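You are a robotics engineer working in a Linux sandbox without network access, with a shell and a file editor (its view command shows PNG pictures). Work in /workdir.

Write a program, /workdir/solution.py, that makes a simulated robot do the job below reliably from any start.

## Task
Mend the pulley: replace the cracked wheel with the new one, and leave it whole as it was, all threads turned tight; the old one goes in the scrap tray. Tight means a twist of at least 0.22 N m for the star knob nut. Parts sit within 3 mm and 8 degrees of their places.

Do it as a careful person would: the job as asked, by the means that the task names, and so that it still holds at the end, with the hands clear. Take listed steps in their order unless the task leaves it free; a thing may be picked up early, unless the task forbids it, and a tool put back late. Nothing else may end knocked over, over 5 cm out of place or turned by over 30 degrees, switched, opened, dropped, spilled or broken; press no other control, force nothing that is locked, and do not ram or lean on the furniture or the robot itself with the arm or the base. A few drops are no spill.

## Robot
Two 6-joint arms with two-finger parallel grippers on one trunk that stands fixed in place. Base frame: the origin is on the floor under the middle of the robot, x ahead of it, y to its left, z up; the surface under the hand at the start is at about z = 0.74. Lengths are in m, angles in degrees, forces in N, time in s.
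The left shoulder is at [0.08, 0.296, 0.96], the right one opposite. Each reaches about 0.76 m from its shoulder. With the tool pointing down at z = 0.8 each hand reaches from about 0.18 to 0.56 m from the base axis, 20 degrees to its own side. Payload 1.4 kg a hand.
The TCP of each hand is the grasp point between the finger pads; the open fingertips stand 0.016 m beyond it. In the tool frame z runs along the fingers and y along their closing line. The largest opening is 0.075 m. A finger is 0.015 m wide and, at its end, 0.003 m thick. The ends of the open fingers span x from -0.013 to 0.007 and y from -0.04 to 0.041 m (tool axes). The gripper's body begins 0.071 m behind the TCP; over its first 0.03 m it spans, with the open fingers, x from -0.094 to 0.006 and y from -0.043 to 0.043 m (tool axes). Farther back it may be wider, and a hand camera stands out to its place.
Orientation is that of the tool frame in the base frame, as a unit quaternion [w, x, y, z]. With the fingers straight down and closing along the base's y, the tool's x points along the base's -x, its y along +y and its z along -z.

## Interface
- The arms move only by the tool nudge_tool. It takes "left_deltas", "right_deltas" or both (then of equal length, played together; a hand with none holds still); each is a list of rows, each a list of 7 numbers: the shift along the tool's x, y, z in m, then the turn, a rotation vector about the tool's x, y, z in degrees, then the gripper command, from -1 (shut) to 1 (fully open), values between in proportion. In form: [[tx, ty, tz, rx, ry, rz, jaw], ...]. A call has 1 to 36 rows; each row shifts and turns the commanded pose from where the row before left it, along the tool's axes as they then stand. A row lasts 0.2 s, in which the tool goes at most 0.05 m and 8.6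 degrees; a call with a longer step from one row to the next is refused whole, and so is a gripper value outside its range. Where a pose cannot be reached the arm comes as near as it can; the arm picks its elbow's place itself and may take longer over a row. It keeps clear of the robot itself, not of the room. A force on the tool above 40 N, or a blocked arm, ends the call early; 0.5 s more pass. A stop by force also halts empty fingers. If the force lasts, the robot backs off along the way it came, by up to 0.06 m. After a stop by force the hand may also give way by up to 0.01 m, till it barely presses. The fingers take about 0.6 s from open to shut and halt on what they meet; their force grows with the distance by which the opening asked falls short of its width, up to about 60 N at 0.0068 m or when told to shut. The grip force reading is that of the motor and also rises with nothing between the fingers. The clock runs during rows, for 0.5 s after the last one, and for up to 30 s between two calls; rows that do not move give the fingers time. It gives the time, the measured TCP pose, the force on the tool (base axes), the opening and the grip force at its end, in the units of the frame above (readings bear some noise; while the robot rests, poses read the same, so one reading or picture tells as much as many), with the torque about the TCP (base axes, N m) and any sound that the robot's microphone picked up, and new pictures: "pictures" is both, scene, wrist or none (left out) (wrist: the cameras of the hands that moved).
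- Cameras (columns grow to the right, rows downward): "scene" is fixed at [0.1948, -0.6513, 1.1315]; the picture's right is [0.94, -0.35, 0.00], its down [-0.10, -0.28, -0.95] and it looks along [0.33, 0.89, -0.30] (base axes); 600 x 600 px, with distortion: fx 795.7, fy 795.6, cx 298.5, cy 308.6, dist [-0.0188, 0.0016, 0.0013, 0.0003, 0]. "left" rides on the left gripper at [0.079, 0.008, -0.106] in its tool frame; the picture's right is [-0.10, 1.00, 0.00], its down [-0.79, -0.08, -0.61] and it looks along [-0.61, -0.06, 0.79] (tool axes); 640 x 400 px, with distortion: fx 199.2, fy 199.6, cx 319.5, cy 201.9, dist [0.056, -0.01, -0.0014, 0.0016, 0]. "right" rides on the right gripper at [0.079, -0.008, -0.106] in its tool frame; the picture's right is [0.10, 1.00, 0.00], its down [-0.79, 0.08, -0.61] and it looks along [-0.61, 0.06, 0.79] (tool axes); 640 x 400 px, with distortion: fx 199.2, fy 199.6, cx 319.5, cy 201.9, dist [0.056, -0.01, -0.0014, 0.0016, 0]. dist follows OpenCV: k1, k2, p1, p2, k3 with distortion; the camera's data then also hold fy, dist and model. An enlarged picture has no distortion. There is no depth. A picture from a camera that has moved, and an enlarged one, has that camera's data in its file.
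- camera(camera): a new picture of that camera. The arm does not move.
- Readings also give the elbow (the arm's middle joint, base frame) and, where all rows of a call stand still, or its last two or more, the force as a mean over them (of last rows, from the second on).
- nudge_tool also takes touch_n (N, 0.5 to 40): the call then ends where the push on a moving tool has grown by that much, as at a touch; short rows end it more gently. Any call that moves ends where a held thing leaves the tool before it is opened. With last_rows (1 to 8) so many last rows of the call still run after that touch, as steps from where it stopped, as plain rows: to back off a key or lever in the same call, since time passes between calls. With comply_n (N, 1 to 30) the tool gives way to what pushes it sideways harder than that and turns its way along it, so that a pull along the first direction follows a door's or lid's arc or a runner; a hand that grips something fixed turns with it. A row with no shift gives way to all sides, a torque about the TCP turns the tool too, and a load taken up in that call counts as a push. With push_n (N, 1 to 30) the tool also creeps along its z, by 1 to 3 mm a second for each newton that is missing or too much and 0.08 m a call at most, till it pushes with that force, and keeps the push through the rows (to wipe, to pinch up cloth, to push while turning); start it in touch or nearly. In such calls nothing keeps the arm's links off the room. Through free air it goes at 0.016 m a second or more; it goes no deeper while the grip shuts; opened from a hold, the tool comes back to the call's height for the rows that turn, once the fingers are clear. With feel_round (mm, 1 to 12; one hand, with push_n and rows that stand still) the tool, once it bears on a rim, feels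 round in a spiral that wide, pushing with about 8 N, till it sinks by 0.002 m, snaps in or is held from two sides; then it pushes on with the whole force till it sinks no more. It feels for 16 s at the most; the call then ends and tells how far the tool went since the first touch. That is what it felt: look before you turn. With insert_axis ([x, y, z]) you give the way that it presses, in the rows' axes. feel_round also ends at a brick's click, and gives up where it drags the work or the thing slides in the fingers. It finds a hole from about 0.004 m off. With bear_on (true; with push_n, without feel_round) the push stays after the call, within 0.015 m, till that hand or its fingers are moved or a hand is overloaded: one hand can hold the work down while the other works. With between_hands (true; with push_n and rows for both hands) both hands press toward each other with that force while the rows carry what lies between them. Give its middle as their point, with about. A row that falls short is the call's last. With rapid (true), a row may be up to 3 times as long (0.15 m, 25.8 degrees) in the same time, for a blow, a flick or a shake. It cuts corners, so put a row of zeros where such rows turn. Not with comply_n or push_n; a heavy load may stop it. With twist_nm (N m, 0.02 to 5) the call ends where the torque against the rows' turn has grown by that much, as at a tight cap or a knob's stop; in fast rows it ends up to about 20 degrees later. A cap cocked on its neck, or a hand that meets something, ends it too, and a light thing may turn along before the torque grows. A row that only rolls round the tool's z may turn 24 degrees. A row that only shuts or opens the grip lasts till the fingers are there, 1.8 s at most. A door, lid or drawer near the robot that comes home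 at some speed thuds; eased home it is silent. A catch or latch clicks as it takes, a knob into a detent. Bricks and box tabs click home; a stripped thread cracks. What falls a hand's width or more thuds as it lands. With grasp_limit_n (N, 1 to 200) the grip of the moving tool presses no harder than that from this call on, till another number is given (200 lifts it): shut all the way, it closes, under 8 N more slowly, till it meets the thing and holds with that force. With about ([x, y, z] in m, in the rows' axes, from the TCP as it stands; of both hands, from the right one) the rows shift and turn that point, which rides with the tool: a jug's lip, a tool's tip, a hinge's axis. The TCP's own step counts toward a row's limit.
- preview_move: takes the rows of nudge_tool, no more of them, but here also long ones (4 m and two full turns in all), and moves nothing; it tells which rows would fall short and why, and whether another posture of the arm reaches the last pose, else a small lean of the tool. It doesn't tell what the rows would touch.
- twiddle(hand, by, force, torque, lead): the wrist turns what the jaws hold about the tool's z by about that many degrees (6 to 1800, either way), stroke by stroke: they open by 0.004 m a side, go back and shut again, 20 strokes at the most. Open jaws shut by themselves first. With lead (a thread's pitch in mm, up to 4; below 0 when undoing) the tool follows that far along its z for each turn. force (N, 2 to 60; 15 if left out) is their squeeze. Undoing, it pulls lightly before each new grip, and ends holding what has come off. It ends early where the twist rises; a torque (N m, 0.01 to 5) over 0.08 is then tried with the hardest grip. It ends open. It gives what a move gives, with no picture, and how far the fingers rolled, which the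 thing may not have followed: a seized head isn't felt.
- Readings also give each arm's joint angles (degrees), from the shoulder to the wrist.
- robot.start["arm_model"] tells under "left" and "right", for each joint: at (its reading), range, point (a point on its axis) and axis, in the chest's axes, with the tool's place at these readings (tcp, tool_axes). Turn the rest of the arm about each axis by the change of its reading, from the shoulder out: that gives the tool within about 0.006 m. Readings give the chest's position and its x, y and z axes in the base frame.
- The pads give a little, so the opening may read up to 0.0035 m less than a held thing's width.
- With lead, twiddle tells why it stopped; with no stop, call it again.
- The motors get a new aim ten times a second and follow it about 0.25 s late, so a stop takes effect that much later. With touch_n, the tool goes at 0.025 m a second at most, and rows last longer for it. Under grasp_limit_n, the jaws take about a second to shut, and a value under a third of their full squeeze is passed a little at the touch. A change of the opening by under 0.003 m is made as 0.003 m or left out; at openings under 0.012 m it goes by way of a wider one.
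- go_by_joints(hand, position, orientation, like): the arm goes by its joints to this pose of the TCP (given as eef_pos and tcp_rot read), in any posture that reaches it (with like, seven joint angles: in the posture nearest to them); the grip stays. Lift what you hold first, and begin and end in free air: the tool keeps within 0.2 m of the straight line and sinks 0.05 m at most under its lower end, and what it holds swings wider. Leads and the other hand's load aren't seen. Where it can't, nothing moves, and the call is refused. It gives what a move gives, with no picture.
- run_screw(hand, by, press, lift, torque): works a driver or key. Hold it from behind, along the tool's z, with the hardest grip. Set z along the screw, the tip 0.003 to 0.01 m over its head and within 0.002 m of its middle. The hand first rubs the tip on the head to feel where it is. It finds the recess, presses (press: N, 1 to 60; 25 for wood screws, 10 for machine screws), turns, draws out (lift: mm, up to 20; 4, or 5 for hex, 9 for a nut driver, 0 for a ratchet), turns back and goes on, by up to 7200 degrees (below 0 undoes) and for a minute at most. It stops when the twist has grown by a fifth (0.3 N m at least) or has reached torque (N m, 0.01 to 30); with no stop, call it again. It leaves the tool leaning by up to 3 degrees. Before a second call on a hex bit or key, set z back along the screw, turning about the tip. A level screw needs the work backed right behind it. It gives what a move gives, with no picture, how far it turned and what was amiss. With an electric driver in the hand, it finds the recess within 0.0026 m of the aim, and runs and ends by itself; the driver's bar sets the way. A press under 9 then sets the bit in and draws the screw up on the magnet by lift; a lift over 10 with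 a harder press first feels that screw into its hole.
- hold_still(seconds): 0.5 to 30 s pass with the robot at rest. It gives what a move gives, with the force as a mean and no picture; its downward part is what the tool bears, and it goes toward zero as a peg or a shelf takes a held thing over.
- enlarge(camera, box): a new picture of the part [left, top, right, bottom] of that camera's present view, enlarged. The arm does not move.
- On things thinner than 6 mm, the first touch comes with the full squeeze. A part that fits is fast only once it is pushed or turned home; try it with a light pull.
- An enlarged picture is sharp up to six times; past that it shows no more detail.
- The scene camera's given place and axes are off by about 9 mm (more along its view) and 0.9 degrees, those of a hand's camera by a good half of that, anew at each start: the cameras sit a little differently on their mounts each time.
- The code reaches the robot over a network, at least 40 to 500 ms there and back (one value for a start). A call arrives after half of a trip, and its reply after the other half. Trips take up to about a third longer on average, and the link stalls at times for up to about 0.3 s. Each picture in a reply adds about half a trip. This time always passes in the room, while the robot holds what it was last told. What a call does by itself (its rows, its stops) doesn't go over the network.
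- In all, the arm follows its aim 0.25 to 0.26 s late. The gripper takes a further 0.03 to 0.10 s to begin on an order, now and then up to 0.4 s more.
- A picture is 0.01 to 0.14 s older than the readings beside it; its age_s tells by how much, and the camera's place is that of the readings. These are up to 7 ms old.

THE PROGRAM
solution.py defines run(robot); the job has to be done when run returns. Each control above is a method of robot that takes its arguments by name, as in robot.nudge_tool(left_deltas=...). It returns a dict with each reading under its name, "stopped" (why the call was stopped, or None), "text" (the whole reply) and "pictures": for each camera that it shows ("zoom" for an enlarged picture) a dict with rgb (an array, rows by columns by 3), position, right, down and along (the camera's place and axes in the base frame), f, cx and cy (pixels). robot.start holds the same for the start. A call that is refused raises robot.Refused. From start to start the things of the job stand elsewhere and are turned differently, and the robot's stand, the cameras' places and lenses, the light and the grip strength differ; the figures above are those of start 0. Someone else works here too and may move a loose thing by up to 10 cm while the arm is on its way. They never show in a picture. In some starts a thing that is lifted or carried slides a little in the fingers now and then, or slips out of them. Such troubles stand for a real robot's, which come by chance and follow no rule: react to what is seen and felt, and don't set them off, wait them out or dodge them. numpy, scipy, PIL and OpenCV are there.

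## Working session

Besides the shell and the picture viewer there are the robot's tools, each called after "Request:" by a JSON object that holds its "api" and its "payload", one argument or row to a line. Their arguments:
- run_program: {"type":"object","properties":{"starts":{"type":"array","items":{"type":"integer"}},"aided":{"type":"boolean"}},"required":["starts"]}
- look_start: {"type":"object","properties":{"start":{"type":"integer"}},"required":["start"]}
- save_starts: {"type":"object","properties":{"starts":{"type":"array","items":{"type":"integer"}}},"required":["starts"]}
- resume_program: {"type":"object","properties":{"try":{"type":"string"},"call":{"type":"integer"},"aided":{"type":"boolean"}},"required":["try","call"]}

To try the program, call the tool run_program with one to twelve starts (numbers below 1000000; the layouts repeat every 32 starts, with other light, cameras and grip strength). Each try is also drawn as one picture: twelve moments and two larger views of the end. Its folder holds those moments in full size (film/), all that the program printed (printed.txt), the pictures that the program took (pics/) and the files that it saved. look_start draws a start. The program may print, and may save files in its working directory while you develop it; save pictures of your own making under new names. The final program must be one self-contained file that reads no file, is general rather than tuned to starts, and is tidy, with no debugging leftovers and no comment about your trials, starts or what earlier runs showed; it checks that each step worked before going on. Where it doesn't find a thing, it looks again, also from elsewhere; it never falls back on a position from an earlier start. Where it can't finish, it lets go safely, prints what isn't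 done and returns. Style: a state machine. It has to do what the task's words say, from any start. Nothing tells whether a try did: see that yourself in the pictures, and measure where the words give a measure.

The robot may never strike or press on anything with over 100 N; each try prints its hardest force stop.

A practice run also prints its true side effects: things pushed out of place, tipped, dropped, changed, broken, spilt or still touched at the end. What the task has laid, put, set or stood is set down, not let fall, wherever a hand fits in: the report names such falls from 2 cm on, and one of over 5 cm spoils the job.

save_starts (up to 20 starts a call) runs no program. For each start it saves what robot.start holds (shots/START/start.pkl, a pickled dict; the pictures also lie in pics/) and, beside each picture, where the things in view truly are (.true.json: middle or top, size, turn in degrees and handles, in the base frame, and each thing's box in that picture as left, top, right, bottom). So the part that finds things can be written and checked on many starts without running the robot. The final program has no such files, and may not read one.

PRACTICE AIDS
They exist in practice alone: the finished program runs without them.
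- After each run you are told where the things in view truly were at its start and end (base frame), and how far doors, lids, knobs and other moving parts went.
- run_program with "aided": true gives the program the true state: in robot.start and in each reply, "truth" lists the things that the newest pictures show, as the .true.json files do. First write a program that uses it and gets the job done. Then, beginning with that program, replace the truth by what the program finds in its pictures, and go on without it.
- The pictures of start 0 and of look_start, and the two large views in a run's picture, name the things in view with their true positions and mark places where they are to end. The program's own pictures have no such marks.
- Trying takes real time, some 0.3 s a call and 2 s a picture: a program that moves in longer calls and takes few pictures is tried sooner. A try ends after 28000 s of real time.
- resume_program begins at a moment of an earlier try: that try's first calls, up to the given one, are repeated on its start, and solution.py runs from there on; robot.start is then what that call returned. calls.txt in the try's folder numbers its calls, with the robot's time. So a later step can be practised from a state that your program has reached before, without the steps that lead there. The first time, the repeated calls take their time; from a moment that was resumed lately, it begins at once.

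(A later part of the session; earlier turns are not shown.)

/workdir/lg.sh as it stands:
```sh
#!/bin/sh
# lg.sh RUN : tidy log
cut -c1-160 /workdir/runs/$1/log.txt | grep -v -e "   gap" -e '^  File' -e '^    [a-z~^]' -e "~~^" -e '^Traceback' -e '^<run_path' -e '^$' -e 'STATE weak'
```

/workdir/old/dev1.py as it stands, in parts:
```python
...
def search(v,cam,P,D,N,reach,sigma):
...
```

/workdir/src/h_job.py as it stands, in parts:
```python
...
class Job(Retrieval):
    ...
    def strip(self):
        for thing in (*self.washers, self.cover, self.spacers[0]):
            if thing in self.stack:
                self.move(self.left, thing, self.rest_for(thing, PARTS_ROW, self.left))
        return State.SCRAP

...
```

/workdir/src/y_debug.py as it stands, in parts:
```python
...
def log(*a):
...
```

Request:
{"api": "run_program", "payload": {
  "starts": [1,5,25,21,4,7,8,13,14,15,17,22],
  "aided": true
}}

```text
start 1: the program ran to its end; ended at 1727 s after 798 calls; force stops 0; side effects: pb knob is still touched; picture: runs/031_start1/film.png
truly, at the start (base frame, m): small black wheel middle [0.555, 0.134, 0.768], turned -90.0 degrees; new wheel middle [0.535, 0.005, 0.759], turned -90.0 degrees; pulley block cover middle [0.555, 0.17, 0.793], turned -90.0 degrees; thick washer middle [0.555, 0.206, 0.798], turned -90.0 degrees; thick washer middle [0.555, 0.134, 0.798], turned -90.0 degrees; star knob nut middle [0.555, 0.206, 0.81], turned -90.0 degrees; star knob nut middle [0.555, 0.134, 0.81], turned -90.0 degrees; cracked wheel middle [0.555, 0.206, 0.768], turned -90.0 degrees; scrap top [0.565, -0.12, 0.753], turned -90.0 degrees; scrap tray middle [0.565, -0.12, 0.761], turned -90.0 degrees; pulley block base middle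 [0.555, 0.17, 0.778], turned -90.0 degrees; pulley project board middle [0.6, 0.17, 0.749], turned -90.0 degrees
truly, at the end (base frame, m): small black wheel middle [0.553, 0.138, 0.774], turned -85.0 degrees; new wheel middle [0.547, 0.209, 0.779], turned -80.0 degrees; pulley block cover middle [0.555, 0.171, 0.801], turned -85.0 degrees; thick washer middle [0.553, 0.207, 0.808], turned -62.0 degrees; thick washer middle [0.559, 0.136, 0.803], turned -99.0 degrees; star knob nut middle [0.555, 0.206, 0.825], turned 153.0 degrees; star knob nut middle [0.473, 0.211, 0.759], turned -30.0 degrees; cracked wheel middle [0.565, -0.122, 0.763], turned -77.0 degrees; scrap top [0.565, -0.12, 0.753], turned -90.0 degrees; pulley block base middle [0.551, 0.173, 0.786], turned -85.0 degrees; pulley project board middle [0.6, 0.17, 0.749], turned -90.0 degrees; pulley block leaflet middle [0.875, 0.174, 0.873], turned -90.0 degrees; scrap tray middle [0.565, -0.12, 0.761], turned -90.0 degrees
STRIP: the spacer 1 slipped out of the fingers
SCRAP: the cracked wheel slipped out of the fingers
REBUILD: the spacer 1 slipped out of the fingers
KNOBS_ON: the knob 1 is not where it should be
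RECOVER: the knob 1 does not lift
RECOVER: the left hand could not rise
RECOVER: the left hand could not rise
RECOVER: the left hand could not rise
EXC RuntimeError('same trouble again')

start 5: the program ran to its end; ended at 1977 s after 906 calls; force stops 0; side effects: none; picture: runs/031_start5/film.png
truly, at the start (base frame, m): small black wheel middle [0.505, 0.084, 0.768], turned -90.0 degrees; new wheel middle [0.475, -0.032, 0.759], turned 178.0 degrees; pulley block cover middle [0.505, 0.12, 0.793], turned -90.0 degrees; thick washer middle [0.505, 0.156, 0.798], turned -90.0 degrees; thick washer middle [0.505, 0.084, 0.798], turned -90.0 degrees; star knob nut middle [0.505, 0.156, 0.81], turned -90.0 degrees; star knob nut middle [0.505, 0.084, 0.81], turned -90.0 degrees; cracked wheel middle [0.505, 0.156, 0.768], turned -90.0 degrees; scrap top [0.515, -0.17, 0.753], turned -90.0 degrees; pulley block base middle [0.505, 0.12, 0.778], turned -90.0 degrees; pulley project board middle [0.55, 0.12, 0.749], turned -90.0 degrees; scrap tray middle [0.515, -0.17, 0.761], turned -90.0 degrees
truly, at the end (base frame, m): small black wheel middle [0.504, 0.084, 0.768], turned -91.0 degrees; new wheel middle [0.506, 0.155, 0.768], turned -176.0 degrees; pulley block cover middle [0.505, 0.119, 0.793], turned -91.0 degrees; thick washer middle [0.505, 0.156, 0.798], turned -114.0 degrees; thick washer middle [0.504, 0.083, 0.798], turned -100.0 degrees; star knob nut middle [0.506, 0.156, 0.81], turned 4.0 degrees; star knob nut middle [0.505, 0.084, 0.81], turned -18.0 degrees; cracked wheel middle [0.514, -0.169, 0.763], turned -100.0 degrees; scrap top [0.514, -0.168, 0.753], turned -91.0 degrees
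STRIP: the cover slipped out of the fingers
RECOVER: the cover slipped out of the fingers
RECOVER: the cover slipped out of the fingers
REBUILD: the washer 1 slipped out of the fingers
The pulley is mended, its knobs are tight and the cracked wheel lies in the scrap tray.

start 25: the program ran to its end; ended at 1753 s after 819 calls; force stops 0; side effects: none; picture: runs/031_start25/film.png
truly, at the start (base frame, m): small black wheel middle [0.505, 0.184, 0.768], turned -90.0 degrees; new wheel middle [0.493, 0.084, 0.759], turned 85.0 degrees; pulley block cover middle [0.505, 0.22, 0.793], turned -90.0 degrees; brass spacer middle [0.505, 0.256, 0.784], turned -90.0 degrees; thick washer middle [0.505, 0.256, 0.798], turned -90.0 degrees; brass spacer middle [0.505, 0.184, 0.784], turned -90.0 degrees; thick washer middle [0.505, 0.184, 0.798], turned -90.0 degrees; star knob nut middle [0.505, 0.256, 0.81], turned -90.0 degrees; star knob nut middle [0.505, 0.184, 0.81], turned -90.0 degrees; cracked wheel middle [0.505, 0.256, 0.768], turned -90.0 degrees; scrap top [0.515, -0.07, 0.753], turned -90.0 degrees; pulley block base middle [0.505, 0.22, 0.778], turned -90.0 degrees; pulley project board middle [0.55, 0.22, 0.749], turned -90.0 degrees; scrap tray middle [0.515, -0.07, 0.761], turned -90.0 degrees
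truly, at the end (base frame, m): small black wheel middle [0.504, 0.184, 0.768], turned -92.0 degrees; new wheel middle [0.505, 0.255, 0.768], turned 75.0 degrees; pulley block cover middle [0.505, 0.22, 0.793], turned -91.0 degrees; brass spacer middle [0.505, 0.256, 0.784], turned -91.0 degrees; thick washer middle [0.505, 0.256, 0.798], turned -94.0 degrees; brass spacer middle [0.505, 0.183, 0.784], turned -90.0 degrees; thick washer middle [0.505, 0.183, 0.798], turned -79.0 degrees; star knob nut middle [0.505, 0.256, 0.81], turned -7.0 degrees; star knob nut middle [0.505, 0.184, 0.81], turned 7.0 degrees; cracked wheel middle [0.518, -0.071, 0.763], turned -109.0 degrees; scrap top [0.515, -0.07, 0.753], turned -90.0 degrees
STRIP: the cover slipped out of the fingers
RECOVER: the cover slipped out of the fingers
REBUILD: the cover slipped out of the fingers
The pulley is mended, its knobs are tight and the cracked wheel lies in the scrap tray.

start 21: the program ran to its end; ended at 1738 s after 808 calls; force stops 0; side effects: none; picture: runs/031_start21/film.png
truly, at the start (base frame, m): small black wheel middle [0.555, 0.134, 0.768], turned -90.0 degrees; new wheel middle [0.537, 0.041, 0.759], turned -26.0 degrees; pulley block cover middle [0.555, 0.17, 0.793], turned -90.0 degrees; thick washer middle [0.555, 0.206, 0.798], turned -90.0 degrees; thick washer middle [0.555, 0.134, 0.798], turned -90.0 degrees; star knob nut middle [0.555, 0.206, 0.81], turned -90.0 degrees; star knob nut middle [0.555, 0.134, 0.81], turned -90.0 degrees; cracked wheel middle [0.555, 0.206, 0.768], turned -90.0 degrees; scrap top [0.565, -0.12, 0.753], turned -90.0 degrees; pulley block base middle [0.555, 0.17, 0.778], turned -90.0 degrees; scrap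 tray middle [0.565, -0.12, 0.761], turned -90.0 degrees; pulley project board middle [0.6, 0.17, 0.749], turned -90.0 degrees
truly, at the end (base frame, m): small black wheel middle [0.555, 0.134, 0.768], turned -91.0 degrees; new wheel middle [0.556, 0.205, 0.768], turned -24.0 degrees; pulley block cover middle [0.556, 0.169, 0.793], turned -91.0 degrees; thick washer middle [0.556, 0.205, 0.798], turned -82.0 degrees; thick washer middle [0.555, 0.133, 0.798], turned -91.0 degrees; star knob nut middle [0.556, 0.205, 0.81], turned -110.0 degrees; star knob nut middle [0.555, 0.133, 0.81], turned 7.0 degrees; cracked wheel middle [0.566, -0.12, 0.763], turned -80.0 degrees; scrap top [0.565, -0.12, 0.753], turned -90.0 degrees
SCRAP: the cracked wheel slipped out of the fingers
SCRAP: the cracked wheel slipped out of the fingers
The pulley is mended, its knobs are tight and the cracked wheel lies in the scrap tray.

start 4: the program ran to its end; ended at 1235 s after 465 calls; force stops 0; side effects: none; picture: runs/031_start4/film.png
truly, at the start (base frame, m): small black wheel middle [0.505, 0.084, 0.768], turned -90.0 degrees; new wheel middle [0.485, -0.045, 0.759], turned -90.0 degrees; pulley block cover middle [0.505, 0.12, 0.793], turned -90.0 degrees; thick washer middle [0.505, 0.156, 0.798], turned -90.0 degrees; thick washer middle [0.505, 0.084, 0.798], turned -90.0 degrees; star knob nut middle [0.505, 0.156, 0.81], turned -90.0 degrees; star knob nut middle [0.505, 0.084, 0.81], turned -90.0 degrees; cracked wheel middle [0.505, 0.156, 0.768], turned -90.0 degrees; scrap top [0.515, -0.17, 0.753], turned -90.0 degrees; pulley block base middle [0.505, 0.12, 0.778], turned -90.0 degrees; pulley project board middle [0.55,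 0.12, 0.749], turned -90.0 degrees; scrap tray middle [0.515, -0.17, 0.761], turned -90.0 degrees
truly, at the end (base frame, m): small black wheel middle [0.505, 0.083, 0.768], turned -90.0 degrees; new wheel middle [0.485, -0.045, 0.759], turned -90.0 degrees; pulley block cover middle [0.568, 0.193, 0.755], turned -42.0 degrees; brass spacer middle [0.504, 0.155, 0.784], turned -92.0 degrees; thick washer middle [0.43, 0.159, 0.751], turned -112.0 degrees; brass spacer middle [0.505, 0.084, 0.784], turned -90.0 degrees; thick washer middle [0.421, 0.26, 0.751], turned -77.0 degrees; star knob nut middle [0.443, 0.212, 0.759], turned -2.0 degrees; star knob nut middle [0.444, 0.031, 0.759], turned 159.0 degrees; cracked wheel middle [0.504, 0.156, 0.768], turned -89.0 degrees; scrap top [0.515, -0.17, 0.753], turned -90.0 degrees; pulley project board middle [0.55, 0.12, 0.749], turned -90.0 degrees; pulley block base middle [0.505, 0.12, 0.778], turned -90.0 degrees; pulley block leaflet middle [0.823, 0.137, 0.873], turned -90.0 degrees; scrap tray middle [0.515, -0.17, 0.761], turned -90.0 degrees; orange team t-shirt middle [0.839, 0.55, 0.775], its own corners (two of the hem, then the upper outer ends) [[0.758, 0.554, 0.742], [0.834, 0.573, 0.741], [0.856, 0.452, 0.741], [0.778, 0.623, 0.743]], the middle of its top edge [0.931, 0.497, 0.742], 17% lying open
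KNOBS_OFF: the knob 1 slipped out of the fingers
KNOBS_OFF: the knob 2 is not where it should be
STRIP: the washer 1 slipped out of the fingers
STRIP: the cover slipped out of the fingers
RECOVER: the cover is not where it should be
RECOVER: the cover is not where it should be
RECOVER: the cover is not where it should be
EXC RuntimeError('same trouble again')

start 7: the program ran to its end; ended at 2551 s after 1186 calls; force stops 0; side effects: none; picture: runs/031_start7/film.png
truly, at the start (base frame, m): small black wheel middle [0.505, 0.084, 0.768], turned -90.0 degrees; new wheel middle [0.485, -0.045, 0.759], turned -90.0 degrees; pulley block cover middle [0.505, 0.12, 0.793], turned -90.0 degrees; thick washer middle [0.505, 0.156, 0.798], turned -90.0 degrees; thick washer middle [0.505, 0.084, 0.798], turned -90.0 degrees; star knob nut middle [0.505, 0.156, 0.81], turned -90.0 degrees; star knob nut middle [0.505, 0.084, 0.81], turned -90.0 degrees; cracked wheel middle [0.505, 0.156, 0.768], turned -90.0 degrees; scrap top [0.515, -0.17, 0.753], turned -90.0 degrees; pulley block base middle [0.505, 0.12, 0.778], turned -90.0 degrees; scrap tray middle [0.515, -0.17, 0.761], turned -90.0 degrees; pulley project board middle [0.55, 0.12, 0.749], turned -90.0 degrees
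truly, at the end (base frame, m): small black wheel middle [0.504, 0.084, 0.768], turned -91.0 degrees; new wheel middle [0.506, 0.156, 0.768], turned -87.0 degrees; pulley block cover middle [0.505, 0.121, 0.793], turned -91.0 degrees; thick washer middle [0.505, 0.156, 0.798], turned -126.0 degrees; thick washer middle [0.504, 0.084, 0.798], turned -96.0 degrees; star knob nut middle [0.506, 0.156, 0.81], turned -145.0 degrees; star knob nut middle [0.505, 0.084, 0.81], turned -107.0 degrees; cracked wheel middle [0.516, -0.169, 0.763], turned -92.0 degrees; scrap top [0.514, -0.169, 0.753], turned -90.0 degrees
KNOBS_OFF: the knob 1 slipped out of the fingers
STRIP: the cover slipped out of the fingers
RECOVER: the cover slipped out of the fingers
RECOVER: the cover slipped out of the fingers
STRIP: the spacer 1 slipped out of the fingers
STRIP: the spacer 1 slipped out of the fingers
REBUILD: the cover slipped out of the fingers
The pulley is mended, its knobs are tight and the cracked wheel lies in the scrap tray.

start 8: the program ran to its end; ended at 2908 s after 1001 calls; force stops 0; side effects: none; picture: runs/031_start8/film.png
truly, at the start (base frame, m): small black wheel middle [0.505, 0.084, 0.768], turned -90.0 degrees; new wheel middle [0.476, -0.06, 0.759], turned 143.0 degrees; pulley block cover middle [0.505, 0.12, 0.793], turned -90.0 degrees; thick washer middle [0.505, 0.156, 0.798], turned -90.0 degrees; thick washer middle [0.505, 0.084, 0.798], turned -90.0 degrees; star knob nut middle [0.505, 0.156, 0.81], turned -90.0 degrees; star knob nut middle [0.505, 0.084, 0.81], turned -90.0 degrees; cracked wheel middle [0.505, 0.156, 0.768], turned -90.0 degrees; scrap top [0.515, -0.17, 0.753], turned -90.0 degrees; pulley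 block base middle [0.505, 0.12, 0.778], turned -90.0 degrees; scrap tray middle [0.515, -0.17, 0.761], turned -90.0 degrees; pulley project board middle [0.55, 0.12, 0.749], turned -90.0 degrees
truly, at the end (base frame, m): small black wheel middle [0.506, 0.084, 0.768], turned -90.0 degrees; new wheel middle [0.476, -0.06, 0.759], turned 143.0 degrees; pulley block cover middle [0.506, 0.34, 0.761], turned -90.0 degrees; brass spacer middle [0.184, 0.302, 0.75], turned -42.0 degrees; thick washer middle [0.429, 0.279, 0.751], turned -73.0 degrees; brass spacer middle [0.506, 0.084, 0.784], turned -90.0 degrees; thick washer middle [0.431, 0.331, 0.751], turned -62.0 degrees; star knob nut middle [0.434, 0.221, 0.759], turned -29.0 degrees; star knob nut middle [0.423, 0.101, 0.759], turned 32.0 degrees; cracked wheel middle [0.337, -0.09, 0.75], turned -110.0 degrees; scrap top [0.515, -0.17, 0.753], turned -90.0 degrees; pulley block base middle [0.505, 0.12, 0.778], turned -90.0 degrees; pulley project board middle [0.551, 0.12, 0.749], turned -90.0 degrees; pulley block leaflet middle [0.835, 0.136, 0.873], turned -93.0 degrees; orange team t-shirt middle [0.839, 0.55, 0.775], its own corners (two of the hem, then the upper outer ends) [[0.758, 0.554, 0.742], [0.834, 0.573, 0.741], [0.856, 0.452, 0.741], [0.778, 0.623, 0.743]], the middle of its top edge [0.931, 0.497, 0.742], 17% lying open
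STRIP: the cover slipped out of the fingers
RECOVER: the left hand was stopped on its way
RECOVER: the cover slipped out of the fingers
RECOVER: the cover slipped out of the fingers
STRIP: the spacer 1 slipped out of the fingers
SCRAP: the cracked wheel slipped out of the fingers
SCRAP: the spacer 1 is not where it should be
RECOVER: the cracked wheel slipped out of the fingers
RECOVER: the spacer 1 is not where it should be
RECOVER: the spacer 1 is nowhere to be seen
RECOVER: the spacer 1 is nowhere to be seen
EXC RuntimeError('same trouble again')

start 13: the program ran to its end; ended at 1213 s after 549 calls; force stops 0; side effects: none; picture: runs/031_start13/film.png
truly, at the start (base frame, m): small black wheel middle [0.505, 0.084, 0.768], turned -90.0 degrees; new wheel middle [0.494, -0.061, 0.759], turned 61.0 degrees; pulley block cover middle [0.505, 0.12, 0.793], turned -90.0 degrees; thick washer middle [0.505, 0.156, 0.798], turned -90.0 degrees; brass spacer middle [0.505, 0.084, 0.784], turned -90.0 degrees; thick washer middle [0.505, 0.084, 0.798], turned -90.0 degrees; star knob nut middle [0.505, 0.156, 0.81], turned -90.0 degrees; star knob nut middle [0.505, 0.084, 0.81], turned -90.0 degrees; cracked wheel middle [0.505, 0.156, 0.768], turned -90.0 degrees; scrap top [0.515, -0.17, 0.753], turned -90.0 degrees; scrap tray middle [0.515, -0.17, 0.761], turned -90.0 degrees; pulley block base middle [0.505, 0.12, 0.778], turned -90.0 degrees; pulley project board middle [0.55, 0.12, 0.749], turned -90.0 degrees
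truly, at the end (base frame, m): new wheel middle [0.504, 0.156, 0.768], turned 66.0 degrees; pulley block cover middle [0.557, 0.197, 0.751], turned -62.0 degrees; thick washer middle [0.429, 0.28, 0.751], turned -74.0 degrees; star knob nut middle [0.435, 0.22, 0.759], turned -29.0 degrees; star knob nut middle [0.423, 0.161, 0.759], turned -36.0 degrees; cracked wheel middle [0.516, -0.173, 0.763], turned -87.0 degrees; scrap top [0.517, -0.173, 0.753], turned -90.0 degrees; pulley block base middle [0.505, 0.12, 0.778], turned -89.0 degrees; pulley project board middle [0.55, 0.12, 0.749], turned -90.0 degrees; pulley block leaflet middle [0.828, 0.111, 0.873], turned -89.0 degrees; scrap tray middle [0.517, -0.173, 0.761], turned -90.0 degrees
REBUILD: the cover slipped out of the fingers
RECOVER: the cover slipped out of the fingers
RECOVER: the left hand was stopped on its way
RECOVER: the knob 1 is not where it should be
RECOVER: the knob 1 is not where it should be
RECOVER: the knob 1 is not where it should be
EXC RuntimeError('same trouble again')

start 14: the program ran to its end; ended at 2123 s after 981 calls; force stops 0; side effects: none; picture: runs/031_start14/film.png
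truly, at the start (base frame, m): small black wheel middle [0.505, 0.084, 0.768], turned -90.0 degrees; new wheel middle [0.471, -0.006, 0.759], turned -57.0 degrees; pulley block cover middle [0.505, 0.12, 0.793], turned -90.0 degrees; thick washer middle [0.505, 0.156, 0.798], turned -90.0 degrees; thick washer middle [0.505, 0.084, 0.798], turned -90.0 degrees; star knob nut middle [0.505, 0.156, 0.81], turned -90.0 degrees; star knob nut middle [0.505, 0.084, 0.81], turned -90.0 degrees; cracked wheel middle [0.505, 0.156, 0.768], turned -90.0 degrees; scrap top [0.515, -0.17, 0.753], turned -90.0 degrees; scrap tray middle [0.515, -0.17, 0.761], turned -90.0 degrees; pulley block base middle [0.505, 0.12, 0.778], turned -90.0 degrees; pulley project board middle [0.55, 0.12, 0.749], turned -90.0 degrees
truly, at the end (base frame, m): small black wheel middle [0.505, 0.084, 0.768], turned -91.0 degrees; new wheel middle [0.506, 0.155, 0.768], turned -34.0 degrees; pulley block cover middle [0.506, 0.119, 0.793], turned -91.0 degrees; thick washer middle [0.506, 0.155, 0.798], turned -91.0 degrees; thick washer middle [0.505, 0.083, 0.798], turned -100.0 degrees; star knob nut middle [0.506, 0.155, 0.81], turned 34.0 degrees; star knob nut middle [0.505, 0.083, 0.81], turned -4.0 degrees; cracked wheel middle [0.516, -0.171, 0.763], turned -97.0 degrees; scrap top [0.515, -0.17, 0.753], turned -90.0 degrees
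STRIP: the cover slipped out of the fingers
STRIP: the spacer 1 slipped out of the fingers
REBUILD: the cover slipped out of the fingers
RECOVER: the cover slipped out of the fingers
RECOVER: the cover slipped out of the fingers
The pulley is mended, its knobs are tight and the cracked wheel lies in the scrap tray.

start 15: the program ran to its end; ended at 2308 s after 936 calls; force stops 0; side effects: none; picture: runs/031_start15/film.png
truly, at the start (base frame, m): small black wheel middle [0.505, 0.084, 0.768], turned -90.0 degrees; new wheel middle [0.485, -0.045, 0.759], turned -90.0 degrees; pulley block cover middle [0.505, 0.12, 0.793], turned -90.0 degrees; thick washer middle [0.505, 0.156, 0.798], turned -90.0 degrees; thick washer middle [0.505, 0.084, 0.798], turned -90.0 degrees; star knob nut middle [0.505, 0.156, 0.81], turned -90.0 degrees; star knob nut middle [0.505, 0.084, 0.81], turned -90.0 degrees; cracked wheel middle [0.505, 0.156, 0.768], turned -90.0 degrees; scrap top [0.515, -0.17, 0.753], turned -90.0 degrees; pulley block base middle [0.505, 0.12, 0.778], turned -90.0 degrees; pulley project board middle [0.55, 0.12, 0.749], turned -90.0 degrees; scrap tray middle [0.515, -0.17, 0.761], turned -90.0 degrees
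truly, at the end (base frame, m): small black wheel middle [0.504, 0.085, 0.768], turned -91.0 degrees; new wheel middle [0.505, 0.157, 0.768], turned -87.0 degrees; pulley block cover middle [0.505, 0.121, 0.793], turned -91.0 degrees; thick washer middle [0.506, 0.157, 0.798], turned -90.0 degrees; thick washer middle [0.505, 0.085, 0.798], turned -99.0 degrees; star knob nut middle [0.506, 0.157, 0.81], turned 2.0 degrees; star knob nut middle [0.505, 0.085, 0.81], turned -2.0 degrees; cracked wheel middle [0.517, -0.17, 0.763], turned -98.0 degrees; scrap top [0.515, -0.17, 0.753], turned -90.0 degrees
STRIP: the cover slipped out of the fingers
RECOVER: the cover slipped out of the fingers
SCRAP: the cracked wheel slipped out of the fingers
SCRAP: the cracked wheel is not where it should be
REBUILD: the cover slipped out of the fingers
The pulley is mended, its knobs are tight and the cracked wheel lies in the scrap tray.

start 17: the program ran to its end; ended at 4610 s after 2382 calls; force stops 0; side effects: none; picture: runs/031_start17/film.png
truly, at the start (base frame, m): small black wheel middle [0.505, 0.034, 0.768], turned -90.0 degrees; new wheel middle [0.485, -0.095, 0.759], turned -90.0 degrees; pulley block cover middle [0.505, 0.07, 0.793], turned -90.0 degrees; thick washer middle [0.505, 0.106, 0.798], turned -90.0 degrees; thick washer middle [0.505, 0.034, 0.798], turned -90.0 degrees; star knob nut middle [0.505, 0.106, 0.81], turned -90.0 degrees; star knob nut middle [0.505, 0.034, 0.81], turned -90.0 degrees; cracked wheel middle [0.505, 0.106, 0.768], turned -90.0 degrees; scrap top [0.515, -0.22, 0.753], turned -90.0 degrees; pulley block base middle [0.505, 0.07, 0.778], turned -90.0 degrees; pulley project board middle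 [0.55, 0.07, 0.749], turned -90.0 degrees; scrap tray middle [0.515, -0.22, 0.761], turned -90.0 degrees
truly, at the end (base frame, m): small black wheel middle [0.505, 0.035, 0.768], turned -88.0 degrees; new wheel middle [0.506, 0.107, 0.768], turned -68.0 degrees; pulley block cover middle [0.505, 0.07, 0.793], turned -90.0 degrees; thick washer middle [0.505, 0.107, 0.798], turned -171.0 degrees; thick washer middle [0.504, 0.035, 0.798], turned -110.0 degrees; star knob nut middle [0.505, 0.035, 0.81], turned 2.0 degrees; star knob nut middle [0.506, 0.107, 0.81], turned 42.0 degrees; cracked wheel middle [0.514, -0.22, 0.763], turned -101.0 degrees; scrap top [0.514, -0.219, 0.753], turned -90.0 degrees; scrap tray middle [0.514, -0.219, 0.761], turned -90.0 degrees; pulley block base middle [0.505, 0.071, 0.778], turned -91.0 degrees; pulley project board middle [0.55, 0.071, 0.749], turned -90.0 degrees; pulley block leaflet middle [0.826, 0.049, 0.873], turned -90.0 degrees
STRIP: the washer 1 slipped out of the fingers
STRIP: the cover slipped out of the fingers
RECOVER: the cover slipped out of the fingers
REBUILD: the cover slipped out of the fingers
RECOVER: the knob 2 is not where it should be
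RECOVER: the knob 2 is not where it should be
KNOBS_ON: the knob 2 slipped out of the fingers
INSPECT: the knob 1 is not where it should be
RECOVER: the knob 1 is nowhere to be seen
RECOVER: the knob 1 is nowhere to be seen
EXC RuntimeError('same trouble again')

start 22: the program ran to its end; ended at 1725 s after 727 calls; force stops 0; side effects: none; picture: runs/031_start22/film.png
truly, at the start (base frame, m): small black wheel middle [0.505, 0.134, 0.768], turned -90.0 degrees; new wheel middle [0.48, 0.035, 0.759], turned -8.0 degrees; pulley block cover middle [0.505, 0.17, 0.793], turned -90.0 degrees; thick washer middle [0.505, 0.206, 0.798], turned -90.0 degrees; brass spacer middle [0.505, 0.134, 0.784], turned -90.0 degrees; thick washer middle [0.505, 0.134, 0.798], turned -90.0 degrees; star knob nut middle [0.505, 0.206, 0.81], turned -90.0 degrees; star knob nut middle [0.505, 0.134, 0.81], turned -90.0 degrees; cracked wheel middle [0.505, 0.206, 0.768], turned -90.0 degrees; scrap top [0.515, -0.12, 0.753], turned -90.0 degrees; pulley block base middle [0.505, 0.17, 0.778], turned -90.0 degrees; pulley project board middle [0.55, 0.17, 0.749], turned -90.0 degrees; scrap tray middle [0.515, -0.12, 0.761], turned -90.0 degrees
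truly, at the end (base frame, m): small black wheel middle [0.504, 0.134, 0.768], turned -91.0 degrees; new wheel middle [0.505, 0.205, 0.768], turned -17.0 degrees; pulley block cover middle [0.504, 0.169, 0.793], turned -91.0 degrees; thick washer middle [0.505, 0.205, 0.798], turned -68.0 degrees; thick washer middle [0.504, 0.133, 0.798], turned -94.0 degrees; star knob nut middle [0.505, 0.205, 0.81], turned 7.0 degrees; star knob nut middle [0.505, 0.133, 0.81], turned -11.0 degrees; cracked wheel middle [0.516, -0.122, 0.763], turned -104.0 degrees; scrap top [0.515, -0.12, 0.753], turned -90.0 degrees
STRIP: the cover slipped out of the fingers
RECOVER: the cover slipped out of the fingers
The pulley is mended, its knobs are tight and the cracked wheel lies in the scrap tray.
```

```bash
cd /workdir; ./lg.sh 031_start1 | grep -n -A70 "== KNOBS_ON" | cut -c1-150 | head -100
```

```text
475:== KNOBS_ON
476-STATE st018_KNOBS_ON.pkl call 725 t 1578 cpu 131
477-pick knob 1 left merit 10.0 heading -5 tilt 14
478-   sight knob 1 0.81 129 [-70.31  99.52  -0.01] lean 0.0 TRUE [-70.  100.   -0.5] t0
479-   sight knob 2 0.94 119 [-82.19  41.    -0.02] lean 0.0 TRUE [-82.   41.   -0.5] t0
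480-   sight knob 1 0.84 258 [-70.03  99.58  -0.05] lean 0.1 TRUE [-70.  100.   -0.5] t0
481-   at [ 1.01 -0.44 -0.34 -0.04 -0.15 -0.07] F [ 1.  -0.4  0.8]
482-   gripped 0.67 [ 0.17 -0.55 -0.04 -0.23 -0.21  0.71]
483-   load 0.82 113 [ 0.66 33.9  74.6 ] change [-0.04 -0.27 -0.26 -2.01  1.07 -0.97] TRUE [ 1.  35.  74.5] t1
484-   load 0.84 226 [ 0.35 36.56 60.86] change [ 0.01  0.19  0.18  0.54 -0.1  -0.03] TRUE [ 0.  37.  61.5] t2
485-   down [ 0.14 36.65 55.5 ] F [ 2.3 -0.3  3.2] strain [ 1.47  8.92 -0.57]
486-   down [-0.06 36.79 55.4 ] F [-0.5 -0.8  1.3] strain [ 1.62  9.03 -3.47]
487-   down [ 0.01 36.73 55.32] F [ 0.9 -0.5  2.7] strain [ 1.56  8.85 -6.37]
488-   down [-0.12 36.68 54.93] F [0.  0.  5.1] strain [ 1.64  8.72 -8.97]
489-   load 0.74 230 [-0.19 36.12 55.53] change [-0.09 -0.04 -0.11 -0.78  0.91  0.53] TRUE [ 0.  36.  55.5] t0
490-   landed [-0.33  0.02  0.45] aside (0, 0)
491-   stroke -119 False Tz 0.02 rise -0.7 F [-2.   0.4  3.1]
492-   pull 8.4 [-7.5  1.3 -5.6]
493-   block 0.62 [-0.64  1.49  5.73  0.8  -2.94  0.47]
494-   sight knob 1 0.36 124 [ 4.77 34.84 55.41] lean 0.0 TRUE [ 5.  36.  62.5] t9
495-   sight knob 1 0.30 248 [ 4.54 34.94 54.76] lean 0.0 TRUE [ 5.  36.  62.5] t9
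496-!!TROUBLE KNOBS_ON the knob 1 is not where it should be
497-STATE st019_trouble.pkl call 764 t 1644 cpu 133
498-== RECOVER
499-STATE st021_RECOVER.pkl call 764 t 1644 cpu 133
500-   on stud? 0.51 258 [ 1.28 35.07 55.71] TRUE [ 5.  36.  62.5] t9
501-STATE spot21.pkl call 773 t 1660 cpu 134
502-      candidate knob 1 9 0.64 0.55 246 [ 9.14 34.63 68.63] [ 0.12 -0.04  0.99]
503-      candidate knob 1 6 0.58 0.54 216 [ 8.71 34.68 71.71] [-0.69  0.04  0.72]
504-      candidate knob 1 3 0.53 0.52 252 [13.3  31.39 65.95] [-0.6   0.34  0.73]
505-      candidate knob 1 14 0.22 0.06 258 [38.91 61.14 64.52] [-0.92  0.4  -0.02]
506-      candidate knob 1 8 0.14 0.06 238 [39.62 60.83 61.42] [-0.6   0.38  0.7 ]
507-      candidate knob 1 2 0.14 0.05 250 [37.36 62.15 61.4 ] [-0.67  0.23  0.71]
508-      candidate knob 1 5 0.64 0.59 160 [54.17 19.46 21.28] [-0.59  0.36  0.72]
509-      candidate knob 1 3 0.56 0.53 174 [54.74 20.69 21.23] [-0.7   0.05  0.71]
510-      candidate knob 1 15 0.53 0.51 214 [57.88 31.28 24.6 ] [-1.   -0.09  0.  ]
511-STATE spot22.pkl call 775 t 1673 cpu 142
512-      candidate knob 1 1 0.37 0.22 302 [41.4  12.97 17.  ] [0.94 0.01 0.34]
513-      candidate knob 1 24 0.26 0.15 320 [51.36 16.69 10.28] [0.13 0.29 0.95]
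514-      candidate knob 1 9 0.23 0.14 466 [54.82 18.7  14.47] [0.47 0.56 0.68]
515-STATE spot23.pkl call 779 t 1683 cpu 146
516-      candidate knob 1 6 0.67 0.57 532 [ 5.2  35.4  73.18] [ 0.14 -0.05  0.99]
517-      candidate knob 1 4 0.45 0.43 530 [ 7.43 31.06 75.3 ] [-0.53  0.85  0.04]
518-      candidate knob 1 3 0.45 0.43 452 [ 6.03 32.16 72.12] [-0.2   0.66  0.73]
519-   found knob 1 0.67 [ 5.12 35.49 73.34] [ 0.14 -0.05  0.99] TRUE [ 5.  36.  62.5] t9
520-   sight knob 1 0.80 126 [ 3.63 35.73 62.91] lean 8.3 TRUE [ 5.  36.  62.5] t9
521-   sight knob 2 0.92 118 [-82.28  40.73  -0.01] lean 0.0 TRUE [-82.   41.   -0.5] t0
522-lay out knob 1 lean 8 -> 0 [-61.15 100.     0.  ]
523-pick knob 1 left merit 8.0 heading -11 tilt 12
524-   sight knob 1 0.80 129 [ 3.28 35.82 62.86] lean 8.1 TRUE [ 5.  36.  62.5] t9
525-   sight knob 1 0.85 252 [ 3.92 35.9  62.72] lean 9.1 TRUE [ 5.  36.  62.5] t9
526-   at [-0.8   0.08 -1.14 -0.02  0.33  0.01] F [-0.2 -0.8  0.5]
527-   gripped 0.79 [ 1.49 -0.36 -1.01 -0.63 -1.34 -0.13]
528-!!TROUBLE RECOVER the knob 1 does not lift
529-STATE st022_trouble.pkl call 798 t 1726 cpu 158
530-== RECOVER
531-STATE st024_RECOVER.pkl call 798 t 1726 cpu 158
532-!!TROUBLE RECOVER the left hand could not rise
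533-STATE st025_trouble.pkl call 798 t 1726 cpu 158
534-== RECOVER
535-STATE st027_RECOVER.pkl call 798 t 1726 cpu 158
536-!!TROUBLE RECOVER the left hand could not rise
537-STATE st028_trouble.pkl call 798 t 1726 cpu 158
538-== RECOVER
539-STATE st030_RECOVER.pkl call 798 t 1726 cpu 159
540-!!TROUBLE RECOVER the left hand could not rise
541-STATE st031_trouble.pkl call 798 t 1726 cpu 159
542-During handling of the above exception, another exception occurred:
543-         ~^^^^^^^
544-                                                                                                                                       ^^^^^^^^^^^
545-RuntimeError: same trouble again
```

```bash
cd /workdir && python3 - <<'EOF'
import glob,re,numpy as np
rows=[]
for f in sorted(glob.glob('runs/0[23][69 1]_*/log.txt')):
    if not re.search('026|029|031',f): continue
    L=open(f).read().split('\n'); st=''
    for i,l in enumerate(L):
        if l.startswith('=='): st=l.split()[1]
        if l.startswith('   pull'):
            p=float(l.split()[1]); b=L[i+1] if L[i+1].startswith('   block') else ''
            bz=[float(x) for x in re.findall(r'-?\d+\.\d*',b)] if b else None
            rows.append((f[5:-8],st,p,bz,L[i-1].strip()[:60],l.strip()))
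for st in ('KNOBS_OFF','KNOBS_ON','RECOVER'):
    r=[x for x in rows if x[1]==st]
    print(st,len(r),np.histogram([x[2] for x in r],[-5,0,1,2,3,3.5,5,7,9,11,13,20])[0])
    for x in r:
        if x[3] and (x[3][3]>0.9 or st!='KNOBS_OFF'): print('  ',x)
    z=[x[3][3] for x in r if x[3] and x[3][3]<0.9]
    if z: print('  free block z',np.mean(z),np.std(z),min(z),max(z))
EOF
grep -h -A1 "landed" runs/029_*/log.txt runs/031_*/log.txt | grep -B1 -e stroke -e pull | grep landed | cut -c1-60 | tr '\n' ' ' | sed 's/   landed//g; s/aside (0, 0)//g' | cut -c1-1500
```

```text
KNOBS_OFF 209 [  0  19 110  13   0   0   2   3  13  26  19]
  free block z -0.4711940298507462 0.26202154627172547 -1.0 0.22
KNOBS_ON 46 [ 1 15 11  7  0  3  1  4  2  2  0]
   ('026_start18', 'KNOBS_ON', 11.0, [0.86, -0.74, 0.41, 0.22, 0.2, 1.13, 0.15], 'stroke -120 False Tz 0.05 rise -0.5 F [-2.1  0.1  4. ]', 'pull 11.0 [-0.8  0.   0. ]')
   ('026_start18', 'KNOBS_ON', 4.5, [0.86, 0.37, 0.51, 3.44, 0.62, -0.75, -0.44], 'stroke -120 False Tz 0.04 rise -0.5 F [-2.1  0.3  1.9]', 'pull 4.5 [-4.6  1.3 -6.7]')
   ('029_start20', 'KNOBS_ON', 8.6, [0.77, -0.23, -0.12, -0.17, -0.18, 0.38, -0.05], 'landed [-0.03 -0.07  1.23] aside (0, 0)', 'pull 8.6 [ 0.5 -0.2 -0.4]')
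   ('029_start6', 'KNOBS_ON', 9.7, [0.83, -0.14, -0.14, -0.19, -0.8, 0.34, -0.44], 'landed [-0.53 -1.1   2.07] aside (0, 0)', 'pull 9.7 [ 0.3 -0.6 -1.1]')
   ('029_start6', 'KNOBS_ON', 11.7, [0.82, -0.75, 0.24, -0.43, -0.5, -0.01, -0.27], 'landed [ 1.81 -0.42  2.67] aside (0, 0)', 'pull 11.7 [-0.4  0.2 -1.3]')
   ('029_start6', 'KNOBS_ON', 4.5, [0.91, -0.22, 0.04, 3.18, 0.13, -0.64, 0.77], 'stroke -120 False Tz 0.07 rise -1.2 F [-2.9  1.1  3.8]', 'pull 4.5 [-5.1  3.5 -7. ]')
   ('031_start1', 'KNOBS_ON', 8.4, [0.62, -0.64, 1.49, 5.73, 0.8, -2.94, 0.47], 'stroke -119 False Tz 0.02 rise -0.7 F [-2.   0.4  3.1]', 'pull 8.4 [-7.5  1.3 -5.6]')
   ('031_start15', 'KNOBS_ON', 10.3, [0.8, 0.75, 0.21, -0.64, 0.4, -0.44, 0.22], 'landed [ 0.33 -0.85  2.18] aside (0, 0)', 'pull 10.3 [-1.9  0.6 -0.5]')
   ('031_start5', 'KNOBS_ON', 8.8, [0.81, 0.79, 0.76, -0.85, 0.51, -0.23, 0.48], 'landed [0.21 0.01 2.23] aside (0, 0)', 'pull 8.8 [-1.   0.3  0. ]')
   ('031_start5', 'KNOBS_ON', 7.8, [0.75, 0.75, 0.73, -0.94, 0.49, -0.27, 0.42], 'landed [-0.24 -0.15  2.42] aside (0, 0)', 'pull 7.8 [-1.4 -0.3 -0.6]')
   ('031_start7', 'KNOBS_ON', 6.0, [0.79, 0.36, 0.56, -0.43, 0.09, -0.1, 0.0], 'landed [-0.8  -0.8   2.34] aside (0, 0)', 'pull 6.0 [-1.5  0.6 -1.4]')
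   ('031_start7', 'KNOBS_ON', 4.4, [0.91, -0.22, -0.14, 3.33, -0.12, -0.63, 0.3], 'stroke -120 False Tz 0.09 rise 0.2 F [1.4 0.2 4.5]', 'pull 4.4 [-3.5  2.5 -7.9]')
  free block z -0.42874999999999996 0.35851908944992034 -0.94 0.22
RECOVER 0 [0 0 0 0 0 0 0 0 0 0 0]
 [0.44 0.03 0.66]   [-0.55  0.3   0.81]   [-0.25  0.62  0.65]   [0.94 0.85 0.44]   [0.09 0.22 0.83]   [0.12 0.63 1.08]   [ 0.41 -0.6   0.92]   [ 0.42 -0.53  0.97]   [-0.03 -0.07  1.23]   [ 0.58 -0.08  0.6 ]   [0.23 0.31 0.16]   [-0.53 -1.1   2.07]   [ 1.81 -0.42  2.67]   [-0.4  -0.55  0.69]   [-0.14 -1.14  0.92]   [ 0.75 -0.8   0.52]   [-0.   -0.58  0.52]   [-0.33  0.02  0.45]   [0.58 0.66 0.42]   [-0.21  0.67  0.2 ]   [ 0.33 -0.85  2.18]   [ 0.11 -0.78  0.76]   [ 0.22 -0.87  0.78]   [-0.11  0.92 -3.26]   [-0.21 -0.14  0.65]   [0.07 0.61 0.73]   [-0.16  0.72  0.56]   [-0.22  0.08  0.58]   [1.11 0.06 0.73]   [ 0.03 -1.04  0.82]   [ 1.06 -0.27  0.23]   [-0.46  0.51  0.73]   [0.21 0.01 2.23]   [-0.24 -0.15  2.42]   [-0.4  -0.01  1.33]   [-0.8  -0.8   2.34]   [-1.01 -1.24  1.  ]   [ 0.85 -0.73  0.89]  
```

```bash
cd /workdir && ./lg.sh 031_start4 | grep -A400 "DROP cover" | grep -v STATE | cut -c1-140 | head -60
```

```text
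   DROP cover row 4 of 17
!!TROUBLE STRIP the cover slipped out of the fingers
== RECOVER
      candidate cover 24 0.27 0.21 470 [57.11 51.94  2.23] [0.02 0.02 1.  ]
      candidate cover 19 0.23 0.19 504 [55.55 52.23  8.91] [-0.01 -0.    1.  ]
      candidate cover 16 0.22 0.18 506 [56.25 52.52  8.87] [-0.    0.01  1.  ]
      candidate cover 23 0.60 0.17 452 [153.9   42.22  49.35] [0.5  0.09 0.86]
      candidate cover 3 0.38 0.10 512 [148.8   41.44   2.29] [0.08 0.04 1.  ]
      candidate cover 2 0.39 0.10 514 [148.85  41.5    2.25] [0.08 0.04 1.  ]
      candidate cover 2 0.20 0.06 594 [ 22.9  198.17   2.32] [0. 0. 1.]
      candidate cover 1 0.20 0.06 594 [ 22.93 198.21   2.32] [ 0. -0.  1.]
      candidate cover 3 0.20 0.06 594 [ 22.95 198.23   2.31] [ 0.   -0.01  1.  ]
      candidate cover 26 0.54 0.16 476 [164.95  22.85  48.65] [ 0.59 -0.11  0.8 ]
      candidate cover 5 0.39 0.09 552 [133.46  17.48   9.32] [ 0.51 -0.02  0.86]
      candidate cover 6 0.37 0.09 560 [133.54  15.45   8.97] [ 0.51 -0.03  0.86]
      candidate cover 1 0.24 0.14 552 [81.02 66.61  2.38] [-0.02 -0.01  1.  ]
      candidate cover 14 0.23 0.13 558 [79.17 70.13  2.3 ] [-0.02 -0.01  1.  ]
      candidate cover 4 0.23 0.13 570 [75.78 76.37  2.35] [-0.01 -0.01  1.  ]
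      candidate cover 13 0.36 0.14 486 [-20.22  60.81  51.09] [-0.2   0.73  0.65]
      candidate cover 24 0.37 0.14 486 [-20.78  62.18  51.14] [-0.18  0.76  0.62]
      candidate cover 10 0.30 0.08 600 [-20.31  65.53  45.24] [-0.04  0.67  0.74]
      candidate cover 5 0.33 0.22 496 [55.84 52.52 14.63] [-0.35 -0.12  0.93]
      candidate cover 25 0.34 0.22 504 [55.55 52.9  14.75] [-0.32 -0.14  0.94]
      candidate cover 9 0.30 0.20 488 [55.1  55.06 13.24] [-0.35 -0.05  0.94]
      candidate cover 4 0.32 0.11 538 [149.61  24.17   2.34] [0.04 0.01 1.  ]
      candidate cover 5 0.33 0.11 540 [149.61  24.19   2.34] [0.04 0.01 1.  ]
      candidate cover 3 0.33 0.10 538 [149.66  24.08   2.33] [0.04 0.02 1.  ]
      candidate cover 2 0.22 0.11 480 [-16.87  47.69  77.08] [ 0.42 -0.28  0.86]
      candidate cover 3 0.21 0.11 598 [-12.06  37.93  62.17] [ 0.29 -0.37  0.88]
      candidate cover 5 0.14 0.08 528 [-13.89  35.96  31.02] [-0.    0.01  1.  ]
      candidate cover 26 0.19 0.08 592 [-27.04 110.75  44.71] [ 0.57 -0.23  0.79]
      candidate cover 27 0.17 0.06 528 [-15.9 117.8  45.3] [ 0.43 -0.54  0.72]
      candidate cover 2 0.19 0.05 516 [-16.33 120.73   2.29] [0.02 0.   1.  ]
      candidate cover 2 0.32 0.06 598 [-14.15 223.96  47.16] [0.64 0.03 0.76]
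      candidate cover 4 0.31 0.05 598 [-12.69 223.6   44.48] [ 0.64 -0.    0.77]
      candidate cover 1 0.31 0.05 598 [-13.08 223.72  44.95] [0.64 0.02 0.77]
      candidate cover 26 0.23 0.08 600 [ 57.1  100.66   8.8 ] [0.24 0.07 0.97]
      candidate cover 18 0.23 0.08 600 [ 56.64 101.12   9.2 ] [0.24 0.08 0.97]
      candidate cover 11 0.23 0.07 600 [ 56.57 101.31   9.11] [0.24 0.08 0.97]
      candidate cover 5 0.31 0.11 542 [-95.58 114.81   2.38] [0.02 0.   1.  ]
      candidate cover 2 0.32 0.11 544 [-95.43 114.91   2.28] [0.01 0.   1.  ]
      candidate cover 1 0.32 0.11 544 [-95.44 114.78   2.34] [ 0.01 -0.    1.  ]
      candidate cover 2 0.27 0.10 592 [-95.56 254.58   2.45] [ 0.02 -0.02  1.  ]
      candidate cover 4 0.27 0.10 594 [-95.56 254.6    2.45] [ 0.02 -0.02  1.  ]
      candidate cover 1 0.27 0.10 594 [-95.48 254.54   2.39] [ 0.02 -0.02  1.  ]
      candidate cover 3 0.51 0.21 528 [ 5.53 83.9  56.47] [ 0.4  -0.32  0.86]
      candidate cover 1 0.52 0.20 528 [ 5.66 83.33 56.48] [ 0.4  -0.31  0.86]
      candidate cover 2 0.50 0.19 530 [ 7.92 77.8  56.03] [ 0.42 -0.28  0.86]
      candidate cover 27 0.63 0.18 398 [154.51  34.04  46.66] [ 0.47 -0.04  0.88]
      candidate cover 25 0.62 0.18 406 [153.69  29.87  47.26] [ 0.47 -0.04  0.88]
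      candidate cover 24 0.61 0.18 432 [154.74  30.63  46.49] [ 0.48 -0.06  0.88]
      candidate cover 12 0.31 0.07 600 [ -20.41 -218.12   55.32] [0.34 0.2  0.92]
      candidate cover 5 0.19 0.06 600 [ -26.04 -216.1    27.3 ] [0.02 0.01 1.  ]
      candidate cover 4 0.19 0.06 600 [ -26.08 -215.81   27.31] [0.01 0.01 1.  ]
      candidate cover 4 0.54 0.41 477 [54.22 50.84  6.86] [0.46 0.3  0.84]
      candidate cover 16 0.54 0.39 494 [50.73 49.32 19.36] [0.37 0.11 0.92]
      candidate cover 11 0.56 0.38 484 [52.66 48.49 17.86] [0.37 0.09 0.92]
      candidate cover 21 0.94 0.83 1051 [42.21 50.26 16.4 ] [0.59 0.31 0.75]
      candidate cover 26 0.94 0.83 1051 [42.22 50.24 16.39] [0.59 0.31 0.75]
      candidate cover 5 0.54 0.44 1052 [43.99 51.43 18.85] [0.49 0.26 0.83]
```

```bash
cd /workdir && cat > lg2.sh <<'EOF'
#!/bin/sh
./lg.sh $1 | grep -v -e STATE -e candidate -e '   down' | sed 's/  */ /g; s/\[ /[/g' | cut -c1-130
EOF
chmod +x lg2.sh; ./lg2.sh 031_start4 | grep -A400 "DROP cover" | head -40; grep -n "STATE spot" runs/031_start4/log.txt | tail -22 | cut -c1-50 | tr '\n' ' '; ls runs/031_start4/o*
```

```text
 DROP cover row 4 of 17
!!TROUBLE STRIP the cover slipped out of the fingers
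== RECOVER
 found cover 0.94 [41.93 50.16 16.83] [0.59 0.31 0.75] TRUE [42. 50. 18.] t42
 sight cover 0.82 297 [40.52 48.66 14.97] lean 41.7 TRUE [42. 50. 18.] t42
 sight washer 1 0.74 70 [-76.26 38.87 -0.01] lean 0.0 TRUE [-75. 39. 0.] t0
 sight washer 2 0.78 98 [-83.76 140.46 -0.01] lean 0.0 TRUE [-84. 140. 0.] t0
 sight knob 1 0.98 127 [-62.15 91.71 -0. ] lean 0.0 TRUE [-62. 92. -0.5] t0
shove cover [19.78 -1.1 22.55] [55.33 34.45 17.45] heading 27
 pushed [1.67 -0.47 0.32] [-2.5 1.1 0.4] TRUE [42. 50. 18.] t42
 pushed [-0.44 0.2 -1.36] [-3. 0.6 0.9] TRUE [50. 55. 7.] t11
 pushed [-1.84 0.08 0.47] [-2. -0.5 -0.1] TRUE [54. 58. 7.] t10
 pushed [-0.79 -1.7 1. ] [-0.3 -0.1 1.9] TRUE [57. 62. 4.6] t8
 pushed [0.38 -2.05 0.26] [-3.1 -0.5 1.1] TRUE [61. 67. 3.6] t6
 pushed [-0.77 -1.97 0.99] [-2.7 -0.8 0.7] TRUE [64. 72. 3.6] t8
 on stud? 0.13 514 [0.28 -0.6 42.12] TRUE [63. 73. 3.6] t6
 found cover 0.77 [64.95 72.63 2.4 ] [0. 0. 1.] TRUE [63. 73. 3.6] t6
lay out cover lean 0 -> 0 [0. 220. 10.]
pick cover left merit 5.8 heading -42 tilt 20
 sight cover 0.61 206 [64.49 71.9 0.05] lean 0.1 TRUE [63. 73. 3.6] t6
 sight cover 0.55 404 [64.53 71.94 0.09] lean 0.2 TRUE [63. 73. 3.6] t6
 sight cover 0.46 471 [64.81 71.72 0.08] lean 0.2 TRUE [63. 73. 3.6] t6
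!!TROUBLE RECOVER the cover is not where it should be
== RECOVER
 found cover 0.80 [65.06 72.66 2.4 ] [0. 0. 1.] TRUE [63. 73. 3.6] t6
 sight cover 0.88 295 [65.61 72.76 -0.02] lean 0.2 TRUE [63. 73. 3.6] t6
 sight washer 1 0.65 97 [-76.57 38.84 -0. ] lean 0.0 TRUE [-75. 39. 0.] t0
 sight washer 2 0.75 96 [-84. 140.16 -0.01] lean 0.0 TRUE [-84. 140. 0.] t0
 sight knob 1 0.97 119 [-61.95 91.96 -0.01] lean 0.0 TRUE [-62. 92. -0.5] t0
lay out cover lean 0 -> 0 [0. 220. 10.]
pick cover left merit 6.6 heading -42 tilt 20
 sight cover 0.58 193 [65.31 71.32 0.04] lean 0.1 TRUE [63. 73. 3.6] t6
 sight cover 0.57 388 [65.33 71.25 0.08] lean 0.2 TRUE [63. 73. 3.6] t6
 sight cover 0.46 454 [64.97 71.63 0.1 ] lean 0.3 TRUE [63. 73. 3.6] t6
!!TROUBLE RECOVER the cover is not where it should be
== RECOVER
 found cover 0.79 [65.21 72.71 2.4 ] [0. 0. 1.] TRUE [63. 73. 3.6] t6
 sight cover 0.87 296 [65.48 72.76 -0.02] lean 0.2 TRUE [63. 73. 3.6] t6
 sight washer 1 0.62 98 [-76.73 38.38 -0. ] lean 0.0 TRUE [-75. 39. 0.] t0
 sight washer 2 0.75 97 [-83.94 140.18 -0.01] lean 0.0 TRUE [-84. 140. 0.] t0
94:STATE spot4.pkl call 112 t 276 cpu 19 170:STATE spot5.pkl call 234 t 546 cpu 28 180:STATE spot6.pkl call 236 t 558 cpu 36 201:STATE spot7.pkl call 268 t 641 cpu 44 205:STATE spot8.pkl call 270 t 648 cpu 48 237:STATE spot9.pkl call 295 t 690 cpu 52 245:STATE spot10.pkl call 297 t 696 cpu 55 269:STATE spot11.pkl call 330 t 757 cpu 60 271:STATE spot12.pkl call 332 t 762 cpu 62 316:STATE spot13.pkl call 383 t 847 cpu 66 326:STATE spot14.pkl call 385 t 870 cpu 85 336:STATE spot15.pkl call 387 t 896 cpu 106 346:STATE spot16.pkl call 389 t 921 cpu 128 356:STATE spot17.pkl call 391 t 949 cpu 152 366:STATE spot18.pkl call 393 t 980 cpu 177 376:STATE spot19.pkl call 395 t 1006 cpu 198 393:STATE spot20.pkl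 call 424 t 1080 cpu 217 403:STATE spot21.pkl call 426 t 1104 cpu 237 427:STATE spot22.pkl call 438 t 1135 cpu 249 431:STATE spot23.pkl call 440 t 1151 cpu 261 459:STATE spot24.pkl call 454 t 1191 cpu 274 463:STATE spot25.pkl call 456 t 1206 cpu 285 runs/031_start4/o004_trouble.png
runs/031_start4/o008_trouble.png
runs/031_start4/o013_trouble.png
runs/031_start4/o017_trouble.png
runs/031_start4/o020_trouble.png
runs/031_start4/o023_trouble.png
runs/031_start4/o026_trouble.png
runs/031_start4/o027_exc.png
```

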